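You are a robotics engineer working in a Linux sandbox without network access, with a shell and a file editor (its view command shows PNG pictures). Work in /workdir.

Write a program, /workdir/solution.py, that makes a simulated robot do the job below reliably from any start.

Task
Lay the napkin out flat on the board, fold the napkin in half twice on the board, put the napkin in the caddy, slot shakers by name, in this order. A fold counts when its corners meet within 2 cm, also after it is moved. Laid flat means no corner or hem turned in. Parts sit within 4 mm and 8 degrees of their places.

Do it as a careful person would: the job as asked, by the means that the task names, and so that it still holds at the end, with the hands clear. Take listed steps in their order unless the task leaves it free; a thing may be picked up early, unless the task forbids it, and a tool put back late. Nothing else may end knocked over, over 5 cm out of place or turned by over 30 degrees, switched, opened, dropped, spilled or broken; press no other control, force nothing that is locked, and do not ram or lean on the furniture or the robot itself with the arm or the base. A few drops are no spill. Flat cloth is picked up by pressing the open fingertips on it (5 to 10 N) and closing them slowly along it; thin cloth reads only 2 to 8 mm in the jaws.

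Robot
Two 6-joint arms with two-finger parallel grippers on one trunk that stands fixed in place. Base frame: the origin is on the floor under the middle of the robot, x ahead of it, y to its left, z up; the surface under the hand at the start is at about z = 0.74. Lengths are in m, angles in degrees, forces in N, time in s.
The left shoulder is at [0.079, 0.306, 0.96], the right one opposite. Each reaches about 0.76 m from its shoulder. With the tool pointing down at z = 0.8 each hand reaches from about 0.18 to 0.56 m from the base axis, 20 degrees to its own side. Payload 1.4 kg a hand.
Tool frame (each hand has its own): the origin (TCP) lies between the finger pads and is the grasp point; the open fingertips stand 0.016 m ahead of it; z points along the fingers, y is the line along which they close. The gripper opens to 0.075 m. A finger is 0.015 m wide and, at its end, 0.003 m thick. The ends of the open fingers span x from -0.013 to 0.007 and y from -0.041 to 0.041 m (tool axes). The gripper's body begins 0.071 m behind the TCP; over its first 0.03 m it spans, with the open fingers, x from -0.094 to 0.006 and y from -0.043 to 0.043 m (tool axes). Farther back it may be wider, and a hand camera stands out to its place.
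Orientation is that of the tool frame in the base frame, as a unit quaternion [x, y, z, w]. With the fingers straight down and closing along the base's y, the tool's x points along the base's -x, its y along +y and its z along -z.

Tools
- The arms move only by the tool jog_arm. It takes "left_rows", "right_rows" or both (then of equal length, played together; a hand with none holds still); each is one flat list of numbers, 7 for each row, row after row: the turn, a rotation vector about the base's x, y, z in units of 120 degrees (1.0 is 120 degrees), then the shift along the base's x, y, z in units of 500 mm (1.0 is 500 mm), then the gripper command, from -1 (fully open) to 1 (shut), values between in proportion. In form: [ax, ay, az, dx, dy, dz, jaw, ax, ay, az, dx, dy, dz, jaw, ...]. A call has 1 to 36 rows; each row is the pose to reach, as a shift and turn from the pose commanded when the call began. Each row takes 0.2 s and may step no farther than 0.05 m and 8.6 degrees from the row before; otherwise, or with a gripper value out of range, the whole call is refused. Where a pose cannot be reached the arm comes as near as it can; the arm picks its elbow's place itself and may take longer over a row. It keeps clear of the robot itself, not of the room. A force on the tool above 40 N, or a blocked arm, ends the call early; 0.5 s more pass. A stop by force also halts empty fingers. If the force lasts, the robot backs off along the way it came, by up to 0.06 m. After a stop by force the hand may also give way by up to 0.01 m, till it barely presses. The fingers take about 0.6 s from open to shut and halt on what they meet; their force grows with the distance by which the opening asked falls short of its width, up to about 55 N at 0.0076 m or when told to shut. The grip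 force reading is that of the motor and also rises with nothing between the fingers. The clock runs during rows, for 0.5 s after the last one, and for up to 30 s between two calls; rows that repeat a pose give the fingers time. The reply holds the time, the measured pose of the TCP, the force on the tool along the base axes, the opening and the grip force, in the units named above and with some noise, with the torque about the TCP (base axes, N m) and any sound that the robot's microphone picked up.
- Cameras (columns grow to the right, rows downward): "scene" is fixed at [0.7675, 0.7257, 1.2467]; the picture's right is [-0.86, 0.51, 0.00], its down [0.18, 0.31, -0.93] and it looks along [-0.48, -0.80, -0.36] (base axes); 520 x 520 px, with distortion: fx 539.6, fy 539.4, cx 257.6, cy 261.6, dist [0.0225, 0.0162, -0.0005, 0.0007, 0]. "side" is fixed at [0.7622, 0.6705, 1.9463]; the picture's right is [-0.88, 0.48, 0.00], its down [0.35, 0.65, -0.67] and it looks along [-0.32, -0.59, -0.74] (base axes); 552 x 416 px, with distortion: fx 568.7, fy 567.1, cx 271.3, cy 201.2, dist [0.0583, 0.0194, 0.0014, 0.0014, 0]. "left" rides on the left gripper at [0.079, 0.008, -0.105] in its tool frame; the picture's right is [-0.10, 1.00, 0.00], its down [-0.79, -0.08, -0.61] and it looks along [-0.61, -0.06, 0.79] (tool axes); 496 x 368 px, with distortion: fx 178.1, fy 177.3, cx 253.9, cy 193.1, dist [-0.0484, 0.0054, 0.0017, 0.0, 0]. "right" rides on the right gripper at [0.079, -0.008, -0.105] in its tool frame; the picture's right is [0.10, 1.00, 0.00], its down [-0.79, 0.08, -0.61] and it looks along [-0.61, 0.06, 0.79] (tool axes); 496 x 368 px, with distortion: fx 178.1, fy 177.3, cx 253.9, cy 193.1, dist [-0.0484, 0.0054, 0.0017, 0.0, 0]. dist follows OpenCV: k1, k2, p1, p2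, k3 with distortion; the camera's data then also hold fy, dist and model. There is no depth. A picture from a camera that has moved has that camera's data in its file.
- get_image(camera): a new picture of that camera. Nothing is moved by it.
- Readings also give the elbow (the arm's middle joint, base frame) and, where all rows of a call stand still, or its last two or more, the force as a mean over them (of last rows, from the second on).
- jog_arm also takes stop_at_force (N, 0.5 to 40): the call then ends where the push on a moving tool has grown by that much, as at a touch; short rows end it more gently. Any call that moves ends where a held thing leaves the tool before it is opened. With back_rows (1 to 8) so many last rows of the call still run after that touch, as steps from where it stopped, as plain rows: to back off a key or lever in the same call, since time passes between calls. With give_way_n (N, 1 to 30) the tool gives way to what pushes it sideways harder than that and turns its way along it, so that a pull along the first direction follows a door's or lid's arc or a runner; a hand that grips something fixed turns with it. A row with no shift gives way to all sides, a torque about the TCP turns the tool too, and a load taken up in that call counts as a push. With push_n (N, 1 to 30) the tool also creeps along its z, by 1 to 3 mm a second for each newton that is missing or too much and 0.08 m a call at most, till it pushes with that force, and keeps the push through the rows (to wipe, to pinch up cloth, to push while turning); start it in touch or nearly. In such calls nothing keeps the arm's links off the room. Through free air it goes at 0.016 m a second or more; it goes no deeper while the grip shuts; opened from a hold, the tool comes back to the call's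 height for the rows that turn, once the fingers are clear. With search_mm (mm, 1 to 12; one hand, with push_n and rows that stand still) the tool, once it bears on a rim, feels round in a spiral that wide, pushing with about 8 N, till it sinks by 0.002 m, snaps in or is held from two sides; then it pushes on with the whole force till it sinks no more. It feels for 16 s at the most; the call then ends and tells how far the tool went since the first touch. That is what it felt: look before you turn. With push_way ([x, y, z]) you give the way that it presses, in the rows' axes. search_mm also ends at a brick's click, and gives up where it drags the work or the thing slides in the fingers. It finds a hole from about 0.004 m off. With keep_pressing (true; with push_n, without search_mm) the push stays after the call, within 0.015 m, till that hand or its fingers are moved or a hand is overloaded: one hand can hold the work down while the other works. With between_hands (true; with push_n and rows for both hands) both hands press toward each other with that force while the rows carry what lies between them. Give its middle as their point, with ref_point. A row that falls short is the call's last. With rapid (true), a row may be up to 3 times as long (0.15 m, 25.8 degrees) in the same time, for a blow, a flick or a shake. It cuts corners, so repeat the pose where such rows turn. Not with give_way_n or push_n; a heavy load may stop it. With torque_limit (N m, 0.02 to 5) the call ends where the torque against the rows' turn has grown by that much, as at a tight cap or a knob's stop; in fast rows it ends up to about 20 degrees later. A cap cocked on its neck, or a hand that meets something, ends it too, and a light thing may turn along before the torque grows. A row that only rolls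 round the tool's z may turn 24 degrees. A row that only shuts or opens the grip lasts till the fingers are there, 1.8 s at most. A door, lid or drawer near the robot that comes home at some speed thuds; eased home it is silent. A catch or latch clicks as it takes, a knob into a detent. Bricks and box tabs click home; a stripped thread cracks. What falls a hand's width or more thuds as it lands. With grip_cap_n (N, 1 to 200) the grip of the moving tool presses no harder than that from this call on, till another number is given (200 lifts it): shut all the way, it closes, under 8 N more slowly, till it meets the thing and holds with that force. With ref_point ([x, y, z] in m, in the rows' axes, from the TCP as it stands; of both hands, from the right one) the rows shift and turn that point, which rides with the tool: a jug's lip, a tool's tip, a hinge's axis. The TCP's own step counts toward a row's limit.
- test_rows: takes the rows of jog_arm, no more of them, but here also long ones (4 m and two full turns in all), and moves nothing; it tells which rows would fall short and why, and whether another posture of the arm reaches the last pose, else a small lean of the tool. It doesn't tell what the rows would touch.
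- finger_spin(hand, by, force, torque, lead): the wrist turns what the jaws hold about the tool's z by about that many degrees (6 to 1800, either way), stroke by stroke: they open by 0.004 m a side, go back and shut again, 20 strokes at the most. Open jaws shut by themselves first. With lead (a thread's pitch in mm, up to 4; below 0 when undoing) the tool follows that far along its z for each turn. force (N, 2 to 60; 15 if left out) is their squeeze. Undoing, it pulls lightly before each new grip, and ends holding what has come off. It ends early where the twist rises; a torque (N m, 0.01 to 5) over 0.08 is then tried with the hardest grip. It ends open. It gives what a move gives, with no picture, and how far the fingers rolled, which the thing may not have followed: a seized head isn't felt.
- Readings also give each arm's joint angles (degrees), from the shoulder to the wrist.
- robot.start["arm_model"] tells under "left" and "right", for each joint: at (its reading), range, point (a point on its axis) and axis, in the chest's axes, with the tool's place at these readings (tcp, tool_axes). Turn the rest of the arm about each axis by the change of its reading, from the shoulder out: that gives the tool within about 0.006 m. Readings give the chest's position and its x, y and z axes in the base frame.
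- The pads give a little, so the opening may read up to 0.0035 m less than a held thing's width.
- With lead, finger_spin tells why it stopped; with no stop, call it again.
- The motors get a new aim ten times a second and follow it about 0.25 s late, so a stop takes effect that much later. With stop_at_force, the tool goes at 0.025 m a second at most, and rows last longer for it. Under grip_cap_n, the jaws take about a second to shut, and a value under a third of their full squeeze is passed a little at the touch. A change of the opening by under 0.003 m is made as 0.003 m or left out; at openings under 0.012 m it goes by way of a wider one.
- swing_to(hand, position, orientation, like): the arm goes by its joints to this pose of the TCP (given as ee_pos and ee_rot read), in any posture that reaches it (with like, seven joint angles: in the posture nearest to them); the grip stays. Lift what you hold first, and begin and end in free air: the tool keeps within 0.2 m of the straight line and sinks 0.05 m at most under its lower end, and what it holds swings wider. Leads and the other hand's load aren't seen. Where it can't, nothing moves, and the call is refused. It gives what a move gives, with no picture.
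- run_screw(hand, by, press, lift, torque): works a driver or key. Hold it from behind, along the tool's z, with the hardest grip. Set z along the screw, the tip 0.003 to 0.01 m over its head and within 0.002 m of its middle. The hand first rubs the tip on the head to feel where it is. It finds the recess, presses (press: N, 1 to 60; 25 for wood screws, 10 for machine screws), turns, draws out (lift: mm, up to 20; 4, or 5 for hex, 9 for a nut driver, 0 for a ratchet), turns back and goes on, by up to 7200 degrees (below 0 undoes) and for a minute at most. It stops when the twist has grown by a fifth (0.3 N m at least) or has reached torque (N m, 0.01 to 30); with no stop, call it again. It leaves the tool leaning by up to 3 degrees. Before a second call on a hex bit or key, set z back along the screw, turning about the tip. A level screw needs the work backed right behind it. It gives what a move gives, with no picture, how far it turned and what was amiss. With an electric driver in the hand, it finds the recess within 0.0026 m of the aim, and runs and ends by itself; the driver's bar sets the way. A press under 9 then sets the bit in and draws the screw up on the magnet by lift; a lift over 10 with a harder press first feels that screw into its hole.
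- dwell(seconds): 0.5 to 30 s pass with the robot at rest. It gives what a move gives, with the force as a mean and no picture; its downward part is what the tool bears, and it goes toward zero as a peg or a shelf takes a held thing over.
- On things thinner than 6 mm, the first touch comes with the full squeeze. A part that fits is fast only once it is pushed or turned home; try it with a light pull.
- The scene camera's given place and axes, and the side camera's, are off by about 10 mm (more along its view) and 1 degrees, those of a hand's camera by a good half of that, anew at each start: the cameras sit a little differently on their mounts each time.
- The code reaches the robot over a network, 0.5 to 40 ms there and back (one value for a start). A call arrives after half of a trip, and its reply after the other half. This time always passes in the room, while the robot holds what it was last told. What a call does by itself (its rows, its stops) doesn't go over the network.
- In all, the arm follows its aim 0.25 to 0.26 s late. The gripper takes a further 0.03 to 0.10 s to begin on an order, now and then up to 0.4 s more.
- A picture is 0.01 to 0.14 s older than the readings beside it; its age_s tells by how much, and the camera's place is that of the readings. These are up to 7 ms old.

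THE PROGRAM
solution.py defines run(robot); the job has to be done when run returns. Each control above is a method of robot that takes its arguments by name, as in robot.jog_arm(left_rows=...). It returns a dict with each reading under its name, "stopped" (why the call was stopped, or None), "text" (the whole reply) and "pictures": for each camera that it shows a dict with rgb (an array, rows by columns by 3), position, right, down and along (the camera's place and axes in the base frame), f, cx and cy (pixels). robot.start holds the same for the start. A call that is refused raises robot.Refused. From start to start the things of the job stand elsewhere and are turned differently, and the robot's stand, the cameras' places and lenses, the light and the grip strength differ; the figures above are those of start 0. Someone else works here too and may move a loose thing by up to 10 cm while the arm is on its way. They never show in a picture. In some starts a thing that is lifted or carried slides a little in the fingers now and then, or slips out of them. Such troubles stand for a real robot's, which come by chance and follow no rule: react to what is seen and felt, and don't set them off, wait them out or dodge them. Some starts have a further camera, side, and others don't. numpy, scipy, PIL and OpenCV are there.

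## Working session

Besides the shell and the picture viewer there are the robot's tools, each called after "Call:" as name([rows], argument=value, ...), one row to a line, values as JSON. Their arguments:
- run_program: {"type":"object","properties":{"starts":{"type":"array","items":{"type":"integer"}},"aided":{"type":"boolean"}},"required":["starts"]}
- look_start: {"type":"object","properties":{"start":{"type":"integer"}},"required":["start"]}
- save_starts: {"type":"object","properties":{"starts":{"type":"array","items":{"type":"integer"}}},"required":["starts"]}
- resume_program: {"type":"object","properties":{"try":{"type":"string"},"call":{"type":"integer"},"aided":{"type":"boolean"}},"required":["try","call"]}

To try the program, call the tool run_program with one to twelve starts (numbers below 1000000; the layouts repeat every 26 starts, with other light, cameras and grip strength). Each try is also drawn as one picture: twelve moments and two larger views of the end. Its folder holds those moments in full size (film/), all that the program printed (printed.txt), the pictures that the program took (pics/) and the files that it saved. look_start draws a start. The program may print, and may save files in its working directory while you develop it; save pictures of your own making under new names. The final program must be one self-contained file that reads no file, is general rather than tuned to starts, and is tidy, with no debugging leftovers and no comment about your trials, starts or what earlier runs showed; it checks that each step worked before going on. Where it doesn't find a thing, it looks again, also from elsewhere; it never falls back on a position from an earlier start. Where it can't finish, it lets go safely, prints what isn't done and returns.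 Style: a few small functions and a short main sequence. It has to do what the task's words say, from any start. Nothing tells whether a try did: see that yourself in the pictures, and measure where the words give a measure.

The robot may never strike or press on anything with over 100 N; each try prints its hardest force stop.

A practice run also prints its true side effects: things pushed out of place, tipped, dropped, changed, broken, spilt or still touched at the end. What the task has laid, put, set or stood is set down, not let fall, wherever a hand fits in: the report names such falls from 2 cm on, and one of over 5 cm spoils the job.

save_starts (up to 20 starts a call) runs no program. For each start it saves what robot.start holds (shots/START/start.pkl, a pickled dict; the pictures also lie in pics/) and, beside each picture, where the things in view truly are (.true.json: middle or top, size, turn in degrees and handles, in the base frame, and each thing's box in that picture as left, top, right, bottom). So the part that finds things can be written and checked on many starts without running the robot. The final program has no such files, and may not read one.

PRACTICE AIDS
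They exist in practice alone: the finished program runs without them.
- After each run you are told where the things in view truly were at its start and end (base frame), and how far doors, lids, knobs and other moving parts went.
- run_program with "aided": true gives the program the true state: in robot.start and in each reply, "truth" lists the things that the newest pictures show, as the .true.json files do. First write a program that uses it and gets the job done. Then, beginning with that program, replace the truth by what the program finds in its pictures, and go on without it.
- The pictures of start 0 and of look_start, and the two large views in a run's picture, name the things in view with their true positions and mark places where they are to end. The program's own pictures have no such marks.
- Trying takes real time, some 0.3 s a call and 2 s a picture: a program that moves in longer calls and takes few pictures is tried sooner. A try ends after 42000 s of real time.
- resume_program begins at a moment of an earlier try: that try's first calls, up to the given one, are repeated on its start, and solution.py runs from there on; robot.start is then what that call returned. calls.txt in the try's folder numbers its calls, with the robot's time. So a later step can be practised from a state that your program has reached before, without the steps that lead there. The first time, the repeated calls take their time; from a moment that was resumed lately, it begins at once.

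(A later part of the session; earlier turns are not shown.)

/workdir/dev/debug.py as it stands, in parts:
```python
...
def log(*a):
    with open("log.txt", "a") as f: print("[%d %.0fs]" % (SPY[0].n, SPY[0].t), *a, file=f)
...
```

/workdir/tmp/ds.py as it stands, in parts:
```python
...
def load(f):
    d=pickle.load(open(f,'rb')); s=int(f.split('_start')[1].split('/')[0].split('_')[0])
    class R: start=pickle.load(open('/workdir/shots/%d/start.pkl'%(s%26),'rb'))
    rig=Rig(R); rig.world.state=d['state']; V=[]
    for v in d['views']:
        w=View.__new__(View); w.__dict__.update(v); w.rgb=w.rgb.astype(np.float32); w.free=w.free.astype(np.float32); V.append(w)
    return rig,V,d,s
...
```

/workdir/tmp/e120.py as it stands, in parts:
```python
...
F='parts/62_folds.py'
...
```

```bash
cd /workdir; cat tmp/load.py | head -30; cat > tmp/tails.py <<'EOF'
import sys,glob,re,numpy as np
rows=[]
for r in sys.argv[1].split(','):
  for d in sorted(glob.glob('/workdir/runs/%s_start*'%r)):
    s=int(d.split('start')[-1]); pk=pl=sl=None
    for l in open(d+'/log.txt'):
        m=re.search(r"pick True (\[\('l'.*\('r'.*)",l)
        if m: pk=eval(m[1])
        m=re.search(r'slack1 (\d+)',l)
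        if m: sl=int(m[1])
        m=re.search(r'#placed (\[\[.*?\]\]) tips (\[\[.*?\]\])',l)
        if m: pl=(np.array(eval(m[1])),np.array(eval(m[2])))
        m=re.search(r'=strip (\[\[.*?\]\])',l)
        if m and pl:
            S=np.array(eval(m[1])); C,T=pl; F=lambda v:''.join('%4d'%x for x in v)+' |'
            print(r,s,'sl%2d'%sl,'L dev',F(pk[0][2]),'%2d'%(pk[0][3]*1e4),'tip-b',F((T[0]-C[1])[:2]),'held',F(C[2]-T[0]),'free',F((S[2]-T[0]-(S[1]-C[1]))[:2]),'%2d'%S[2][2],'drag%3d'%np.linalg.norm(S[1]-C[1]),' R dev',F(pk[1][2]),'%2d'%(pk[1][3]*1e4),'tip-b',F((T[1]-C[0])[:2]),'held',F(C[3]-T[1]),'free',F((S[3]-T[1]-(S[0]-C[0]))[:2]),'%2d'%S[3][2]); break
EOF
python3 tmp/tails.py 115,118,119,120
```

```text
import json,numpy as np,cv2,pickle,glob,os
np.set_printoptions(suppress=True,linewidth=200,precision=3)
exec(''.join(open(f).read() for f in sorted(glob.glob('/workdir/parts/*.py'))),globals())
def start_of(s): return pickle.load(open(f'/workdir/shots/{s}/start.pkl','rb'))
def things(s):
    T={}
    for f in glob.glob(f'/workdir/shots/{s%26}/pics/*.true.json'):
        for t in json.load(open(f))['things']: T.setdefault(t['name'],{}).update(t)
    return T
def hand_pictures(run):
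    "yields (hand, picture, reading) for each hand picture of a run"
    calls=pickle.load(open(run+'/calls.pkl','rb')); files={h:sorted(f for f in glob.glob(f'{run}/pics/*_{h}.json') if not os.path.basename(f).startswith('000')) for h in HANDS}
    gets={h:[] for h in HANDS}; last=None
    for n,kw,r in calls:
        if n=='get_image':
            if kw['camera'] in HANDS: gets[kw['camera']].append((last,r))
        elif 'left_ee_pos' in r: last=r
    out=[]
    for h in HANDS:
        for (rd,r),f in zip(gets[h],files[h][len(files[h])-len(gets[h]):]):
            p=json.load(open(f)); p['rgb']=cv2.imread(f[:-4]+'png')[...,::-1]; p['file']=f; p['truth']=r.get('truth'); out.append((f,h,p,rd))
    return [o[1:] for o in sorted(out,key=lambda o:o[0])]
def read_pose(rd,h): return pose(rd[h+"_ee_pos"],Rotation.from_quat(rd[h+"_ee_rot"]).as_matrix())
115 2378 sl10 L dev   -1   0 | 16 tip-b   20 -17 | held    7   2  12 | free  -22  13 |  3 drag  2  R dev   -2   1 | 19 tip-b   17  18 | held   -4  -4   3 | free   -8  -9 |  2
115 2404 sl 8 L dev   -5   0 | 16 tip-b   21 -21 | held    2   0  20 | free  -29  14 |  2 drag  3  R dev   -4   1 | 21 tip-b   12  20 | held   -7  -7   1 | free   -8  -8 |  2
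115 2430 sl 4 L dev   -5   1 | 16 tip-b   19 -15 | held   -1  -2  -1 | free  -26   2 |  6 drag  1  R dev   -4   3 | 18 tip-b    8  15 | held   -2  -2   2 | free   -4  -8 |  2
115 2431 sl 7 L dev   -6   0 | 19 tip-b   18 -22 | held    4   0 -10 | free  -14  17 |  2 drag 22  R dev   -4   0 | 22 tip-b    7  18 | held   -2  -2   1 | free   -9  -3 |  1
115 2456 sl 7 L dev    0  -1 | 15 tip-b   20 -16 | held    0  -4  19 | free  -29   9 |  2 drag  2  R dev   -3   2 | 22 tip-b    9  16 | held   -3  -3   0 | free   -5  -7 |  2
115 2457 sl 9 L dev   -2  -2 | 19 tip-b   20 -20 | held    3   0   1 | free  -23  16 |  1 drag  2  R dev   -4   2 | 15 tip-b   12  17 | held   -8  -6   3 | free   -8  -9 |  2
115 2483 sl 9 L dev    1  -2 | 18 tip-b   18 -18 | held    2   0   2 | free  -21  17 |  1 drag  3  R dev   -3   1 | 16 tip-b    6  18 | held   -5  -5   3 | free   -8  -7 |  1
115 3044 sl10 L dev   -4   0 | 15 tip-b   20 -12 | held   -3  -3  11 | free  -19   6 |  7 drag  1  R dev   -1   5 | 18 tip-b    9  25 | held  -11  -9   4 | free   -4   5 | 13
115 3070 sl 8 L dev   -2   0 | 17 tip-b   18 -17 | held    3   1  -3 | free  -18   9 |  2 drag  4  R dev   -5   4 | 17 tip-b   16  18 | held   -5  -2  16 | free   -4 -12 | 10
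115 3096 sl 7 L dev   -4   1 | 17 tip-b   17 -17 | held   -3  -5   8 | free  -20   7 |  8 drag  1  R dev   -6   3 | 17 tip-b   10  16 | held   -7  -4   4 | free   -5  -7 |  2
115 3122 sl 6 L dev   -3   1 | 18 tip-b   19 -16 | held    0  -2  15 | free  -24   8 | 12 drag  2  R dev   -6   4 | 20 tip-b   13  15 | held   -4  -3  16 | free   -5  -9 | 12
118 3198 sl12 L dev    3  -4 | 19 tip-b   17 -22 | held    5  -1   6 | free  -22  12 |  1 drag  0  R dev    1   2 | 20 tip-b   13  15 | held   -8  -4   3 | free   -9  -8 |  2
118 3199 sl12 L dev   -1  -2 | 20 tip-b   18 -32 | held   -2  -2   0 | free  -21   5 |  2 drag  0  R dev   -4   2 | 11 tip-b   12  16 | held   10   8  12 | free    2  -7 | 17
118 3200 sl 9 L dev   -2   4 | 16 tip-b   17 -20 | held    3  -1   0 | free  -16   5 |  4 drag  2  R dev   -6   4 | 23 tip-b   15  18 | held   -9  -8  13 | free   -8 -10 | 12
118 3204 sl 9 L dev   -3  -1 | 19 tip-b   19 -18 | held    2   2  11 | free  -23  11 |  4 drag  0  R dev   -3   1 | 19 tip-b   16  14 | held   -5  -6   3 | free   -6 -10 |  2
118 3205 sl14 L dev    2   0 | 17 tip-b   19 -23 | held    0   0   0 | free  -25  12 |  1 drag  1  R dev   -3   4 | 17 tip-b   13  18 | held   -1  -3  16 | free    7  -3 | 23
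118 3207 sl 8 L dev    1   1 | 17 tip-b   18 -21 | held   -3  -3  -2 | free  -25  11 |  1 drag  0  R dev   -6   4 | 17 tip-b   10  14 | held   -8  -8   1 | free   -9 -10 |  2
118 3208 sl11 L dev    1   2 | 19 tip-b   20 -24 | held    5   3  -4 | free  -14  15 |  2 drag  1  R dev    0   4 | 19 tip-b   11  13 | held    0  -1   0 | free   -1  -4 |  2
118 3213 sl10 L dev   -2   2 | 16 tip-b   17 -23 | held    1  14 -10 | free  -20  15 | 13 drag  1  R dev   -3   2 | 21 tip-b    9  13 | held   -5  -2   3 | free   -7  -4 |  1
118 3214 sl 9 L dev    1  -3 | 18 tip-b   22 -21 | held    2   0   1 | free  -23  14 |  1 drag  1  R dev   -6   2 | 20 tip-b   13  12 | held   -6  -3   1 | free   -8  -5 |  2
118 3215 sl10 L dev   -1  -1 | 15 tip-b   18 -21 | held    3   2   0 | free  -17  14 |  2 drag  1  R dev   -2   2 | 15 tip-b   15  14 | held   -5  -2   2 | free   -8  -5 |  2
118 3217 sl 7 L dev   -2   5 | 16 tip-b   20 -20 | held    4   2  11 | free  -24   8 |  9 drag  1  R dev  -10   7 | 21 tip-b   16  14 | held   -6  -5   3 | free   -5  -8 |  2
118 3220 sl 7 L dev   -3  -2 | 15 tip-b   20 -20 | held    0  -2  -2 | free  -22   7 |  1 drag  1  R dev   -4   1 | 21 tip-b   15  15 | held   -3  -3   0 | free   -5  -6 |  2
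119 3149 sl10 L dev   -2  -1 | 18 tip-b   26 -25 | held   -1  -4   4 | free  -35  -4 |  1 drag  1  R dev   -2   2 | 20 tip-b   12  15 | held   -5  -5   1 | free   -6 -11 |  2
119 3150 sl13 L dev    1   2 | 18 tip-b   19 -23 | held    0  -1   1 | free  -23  15 |  1 drag  0  R dev    1   3 | 20 tip-b   14  14 | held   -7  -6   3 | free  -10  -8 |  2
119 3158 sl10 L dev   -6   3 | 19 tip-b   19 -22 | held    0  -1  -3 | free  -16   8 |  2 drag 23  R dev   -5   4 | 16 tip-b   15  14 | held   -5  -4   3 | free  -10  -5 |  2
119 3159 sl 9 L dev   -5  -2 | 13 tip-b   20 -18 | held   25   3 -15 | free   37  10 |  2 drag 36  R dev   -5   0 | 21 tip-b    8  25 | held   -4  -2   1 | free  -10  -4 |  1
119 3203 sl 7 L dev   -4   1 | 16 tip-b   19 -19 | held    5   3   9 | free  -20   9 | 10 drag  1  R dev   -4  -3 | 16 tip-b   14  16 | held   -9  -4  -3 | free   -8  -5 |  2
119 3206 sl 8 L dev   -2   0 | 17 tip-b   19 -20 | held    3  -1  15 | free  -20   6 | 14 drag  2  R dev   -2   5 | 17 tip-b   18  16 | held   -6  -7   4 | free   -7 -10 |  2
119 3219 sl11 L dev   -2   2 | 16 tip-b   20 -24 | held    4   3  -4 | free  -16  16 |  2 drag  1  R dev   -3   3 | 18 tip-b   20  16 | held   -9  -8  -3 | free   -9  -5 |  2
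119 3221 sl12 L dev    2  -2 | 15 tip-b   30 -21 | held    3  13 -11 | free  -12  17 |  2 drag 29  R dev   -4   3 | 19 tip-b    9  22 | held   -3  -4  14 | free   -2 -10 | 11
120 3224 sl 4 L dev   -4   1 | 18 tip-b   25 -12 | held    7   4 -13 | free   -5  10 |  2 drag 37  R dev   -2   1 | 16 tip-b   11  20 | held   -4  -1   4 | free   -8  -2 |  2
120 3225 sl10 L dev    0   0 | 18 tip-b   28 -29 | held    1  -1  -2 | free  -18   4 |  2 drag  1  R dev   -3  -1 | 18 tip-b    5  13 | held   -3   0   0 | free   -2  -1 |  2
120 3226 sl 4 L dev   -2   2 | 19 tip-b   21 -15 | held    7   2  10 | free  -15  14 |  7 drag  0  R dev   -7   3 | 19 tip-b   13  14 | held   -6  -3   1 | free   -7  -4 |  2
120 3227 sl 8 L dev   -6  -1 | 16 tip-b   23 -26 | held   -3  -7  18 | free  -33  12 |  2 drag  1  R dev   -6   0 | 20 tip-b   14  12 | held   -3  -3   1 | free   -4  -7 |  2
120 3228 sl 3 L dev   -2   3 | 16 tip-b   30 -19 | held   39 -16 -25 | free   38  -1 |  2 drag 37  R dev   -2   0 | 18 tip-b    9  19 | held   -1  -4  14 | free   -2  -6 | 13
120 3230 sl 7 L dev   -2  -2 | 16 tip-b   25 -24 | held    9   1  19 | free  -34   9 |  4 drag  1  R dev   -4   1 | 20 tip-b   14   8 | held   -2  -2   1 | free   -1  -4 |  2
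120 3231 sl14 L dev   -1   0 | 18 tip-b   31 -24 | held    1   0  -2 | free  -26   9 |  2 drag  2  R dev    0   4 | 18 tip-b    4  15 | held   -1  -2  16 | free    8   0 | 25
120 3233 sl10 L dev   -1  -1 | 17 tip-b   25 -13 | held   -2  -2  -4 | free  -17   7 |  2 drag  1  R dev   -4   4 | 19 tip-b   10  20 | held   -7  -6   6 | free  -10  -6 |  2
120 3243 sl 9 L dev   -6   5 | 17 tip-b   28 -25 | held    3  -1  15 | free  -27  10 | 12 drag  1  R dev  -13   8 | 21 tip-b   17  11 | held   -7  -5   4 | free   -5  -6 |  2
120 3247 sl10 L dev    2   0 | 17 tip-b   34 -24 | held   -2  -2   1 | free  -24  11 |  2 drag  0  R dev    1   1 | 20 tip-b   -2  14 | held  -10 -13   4 | free  -19  -9 |  2
```

```bash
cd /workdir; cat > tmp/tailpics.py <<'EOF'
import sys,glob,pickle,cv2,numpy as np
ims=[]; h=int(sys.argv[2])
for spec in sys.argv[1].split(','):
    r,s=spec.split(':'); fs=[f for f in sorted(glob.glob('/workdir/runs/%s_start%s/k*_first_*.pkl'%(r,s)))]
    V=[pickle.load(open(f,'rb'))['views'] for f in fs]; V=[v for v in V if len(v)==2 and np.linalg.norm(v[0]['pose'][:2,3]-v[1]['pose'][:2,3])>0.22]
    for v in V[-2:][:1]:
        a=np.clip(v[h]['rgb'].astype(np.float32)*1.3,0,255).astype(np.uint8)[...,::-1]; a=cv2.resize(a[150:260,200:310],(300,300),interpolation=cv2.INTER_CUBIC)
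        cv2.putText(a,s,(3,12),0,0.45,(0,255,255),1); ims.append(a)
while len(ims)%5: ims.append(ims[0]*0)
cv2.imwrite('/workdir/tmp/m.png',np.vstack([np.hstack(ims[i:i+5]) for i in range(0,len(ims),5)]))
EOF
python3 tmp/tailpics.py 120:3228,119:3159,120:3224,119:3221,119:3158,120:3227,120:3230,120:3243,119:3206,115:2404,120:3231,120:3247,118:3214,118:3207,119:3219 0
```

```text
(no output)
```

View /workdir/tmp/m.png

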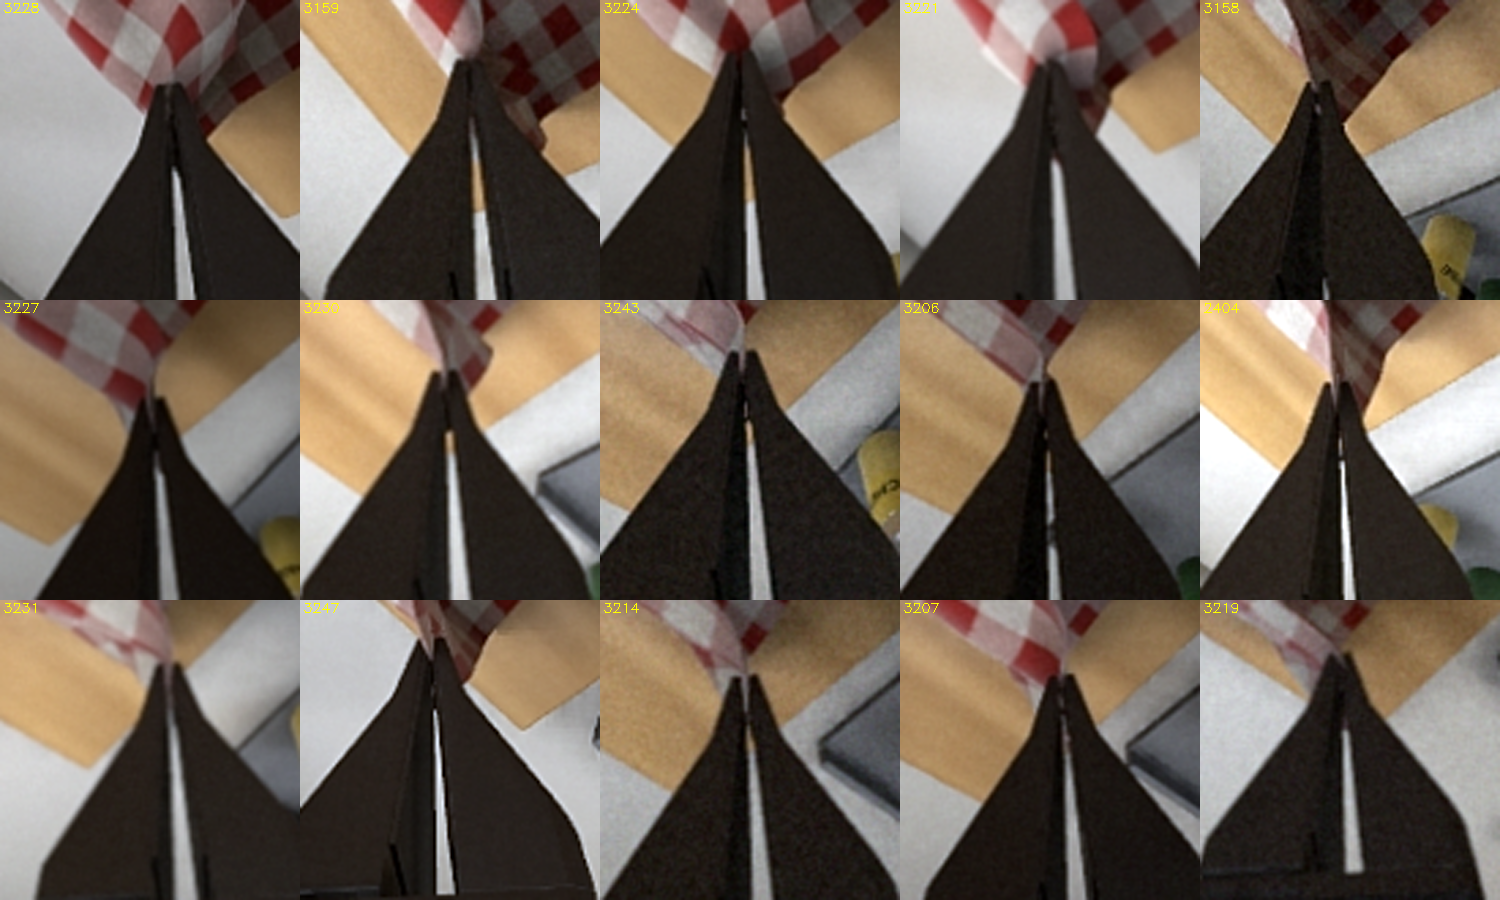

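```bash
cd /workdir; ls -t exp/*.py | head -24 | tr '\n' ' '; echo; for r in 104 105 106 107 108 109 110 111 112 113 114 115 116 117; do n=$(ls -d runs/${r}_* 2>/dev/null | wc -l); echo "-- $r ($n)"; for d in runs/${r}_*; do v=$(grep -m1 -E "\] (V|variant) " $d/log.txt 2>/dev/null | sed -E 's/^\[[^]]*\] //' | tr -d "' " | cut -c1-110); q=$(grep -m1 "=square" $d/log.txt 2>/dev/null | sed -E 's/.*spread ([0-9]+).*/\1/'); [ -n "$q" ] && echo "$v $q"; done | sort | awk '{k=$1; a[k]=a[k]" "$2} END{for(k in a) print k, a[k]}'; done
```

```text
exp/r5.py exp/wrap.py exp/r4.py exp/s1.py exp/r3.py exp/r2.py exp/r1.py exp/p19.py exp/p18.py exp/p17.py exp/p16.py exp/p15.py exp/p14.py exp/p13.py exp/p12.py exp/q2.py exp/p11.py exp/p10.py exp/f1.py exp/p9.py exp/p8.py exp/p7.py exp/p6.py exp/p5.py 
-- 104 (6)
-- 105 (12)
V{yaw:0,drag:0.1}  312
V{p:{right_pinch:(push,0.025),right:(-0.014,0.0,0),left:(-0.002,0.0,0)},drag:0.06}  203
V{}  309
V{p:{right_pinch:(push,0.025),right:(-0.014,0.0,0),left:(-0.002,0.0,0)},drag:0.12,yaw:0}  327
V{p:{right_pinch:(push,0.025),right:(-0.014,0.0,0),left:(-0.002,0.0,0)},drag:0.1,yaw:-45,E:(pleat,0.022,0.06)}  318
V{drag:0.1,A:(pleat,0.018,0.056)}  309
V{drag:0.12}  308
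V{drag:0.08,E:(hem,0.03,0.015)}  319
V{p:{right_pinch:(push,0.025),right:(-0.014,0.0,0),left:(-0.002,0.0,0)}}  15
-- 106 (12)
V{end:(35,35,-60),E:(hem,0.026,0.018)}  201
V{end:(35,35,-60)}  78
V{}  23
V{end:(-90,25,-45),E:(pleat,0.016,0.052)}  317
V{end:(0,55,-55),E:(hem,0.026,0.018)}  221
V{end:(-45,40,-80)}  48
V{z:0.032}  39
V{end:(-45,40,-80),z:0.028}  243
V{E:(hem,0.026,0.018)}  272
V{end:(0,25,-30),E:(hem,0.022,0.015)}  230
V{end:(35,35,-60),z:0.032}  96
-- 107 (12)
V{carry:open,yaw:20}  308
V{carry:open,hang:1}  30 67
V{carry:open,P:(0.024,0.075)}  185
V{}  38
V{yaw:90}  71
V{hang:1}  42
V{yaw:45,carry:open,hang:1,P:(0.024,0.075)}  86
V{lean:22,d:0.027}  264
V{yaw:90,carry:open}  40
V{carry:open}  244 59
-- 108 (12)
V[g,steps]  224 30 79
V[g]  113 121 34 41 48 61 89
-- 109 (12)
V{}  42
V{hang:1}  101 103 44
V{comp:1,hang:1}  164 24 39
V{comp:1}  30 33
V{carry:open}  29
V{comp:1,carry:open}  57 86
-- 110 (12)
V{hem:0.027,brush:run,z:0.06,carry:pleat}  276
V{hem:0.022,brush:loose,pitch:20,carry:pleat}  120
V{brush:wide,yaw:(-40,-40),carry:top}  115
V{drape:1,carry:side}  52
V{drape:1,hem:0.027,carry:side}  222
V{drape:1,carry:top}  151
V{hem:0.027,brush:loose,carry:side}  175
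V{drape:1,hem:0.027,carry:pleat}  46
V{brush:run,z:0.04,yaw:(-40,-40),carry:pleat}  49
V{hem:0.027,brush:wide,z:0.035,carry:side}  148
-- 111 (12)
V{hem:0.032,g:[(D,0.008),(P,0.0)],carry:diag}  73
V{g:[(P,0.0),(D,0.008)],carry:closed}  25
V{hem:0.042,g:[(V,0.008),(U,0.008)],carry:pleat}  29
V{hem:0.042,g:[(P,0.0),(D,0.008)],carry:hem}  135
V{hem:0.042,g:[(D,0.008),(P,0.0)],carry:hem}  269
V{g:[(D,0.008),(P,0.0)],carry:hem}  182
V{hem:0.042,g:[(U,0.008),(V,0.008)],carry:closed}  106
V{hem:0.032,g:[(P,0.0)],carry:closed}  37
V{g:[(V,0.008),(U,0.008)],carry:closed}  27
V{g:[(P,0.0)],carry:diag}  31
V{g:[(P,0.0),(D,0.008)],carry:pleat}  29
V{g:[(U,0.008),(V,0.008)],carry:pleat}  67
-- 112 (12)
V{span:0.118,lands:2,unlean:1,irons:(pat,across),carry:line}  34
V{span:0.108,lands:1,unlean:0,irons:(pat,across),carry:line}  30
V{span:0.128,lands:1,unlean:0,irons:(along,across),carry:side}  43
V{span:0.118,lands:1,unlean:1,irons:(pat,across),carry:diamond}  37
V{span:0.128,lands:2,unlean:1,irons:(across,along),carry:diamond}  61
V{span:0.128,lands:2,unlean:0,irons:(along,across),carry:line}  23
V{span:0.108,lands:2,unlean:0,irons:(across,along),carry:diamond}  57
V{span:0.108,lands:2,unlean:1,irons:(across,along),carry:side}  76
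-- 113 (1)
variantdrift=0  64
-- 114 (1)
variantdrift=0.4  59
-- 115 (12)
V{A:(push,0.038),low:1,E:0.035}  75
V{A:(push,0.03)}  17
V{A:(push,0.023),low:1}  100
V{A:(hem,0.02),low:1}  45
V{A:(push,0.038),low:1}  36
V{A:(hem,0.024),E:0.022}  35
V{A:(push,0.019),low:1,lean:15}  36
V{A:(push,0.03),low:1}  100
V{A:(pleat,0.035),low:1,lean:45,z:0.028}  44
V{A:(push,0.026),low:1,lean:45}  20
-- 116 (12)
-- 117 (12)
```

```bash
cd /workdir; ls; cat build.sh; wc -l parts/*.py; ls runs | tail -5
```

```text
__pycache__
build.sh
dev
exp
last.sh
parts
parts_old111
parts_old115
parts_old117
parts_old119
pics
runs
shots
show.py
solution.py
start0
tmp
#!/bin/bash
# usage: build.sh [experiment file]; without one, builds the plain program
cd /workdir
if [ -n "$1" ]; then cat parts/*.py dev/debug.py "$@" > solution.py; else cat parts/*.py > solution.py; fi
python3 -m py_compile solution.py && wc -l solution.py
  146 parts/10_geometry.py
  213 parts/20_view.py
   96 parts/30_world.py
  258 parts/40_rig.py
  133 parts/50_napkin_sight.py
  178 parts/60_cloth.py
  351 parts/62_folds.py
  202 parts/70_shaker_sight.py
  268 parts/80_shakers.py
   27 parts/90_main.py
 1872 total
120_start3233
120_start3235
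120_start3238
120_start3243
120_start3247
```

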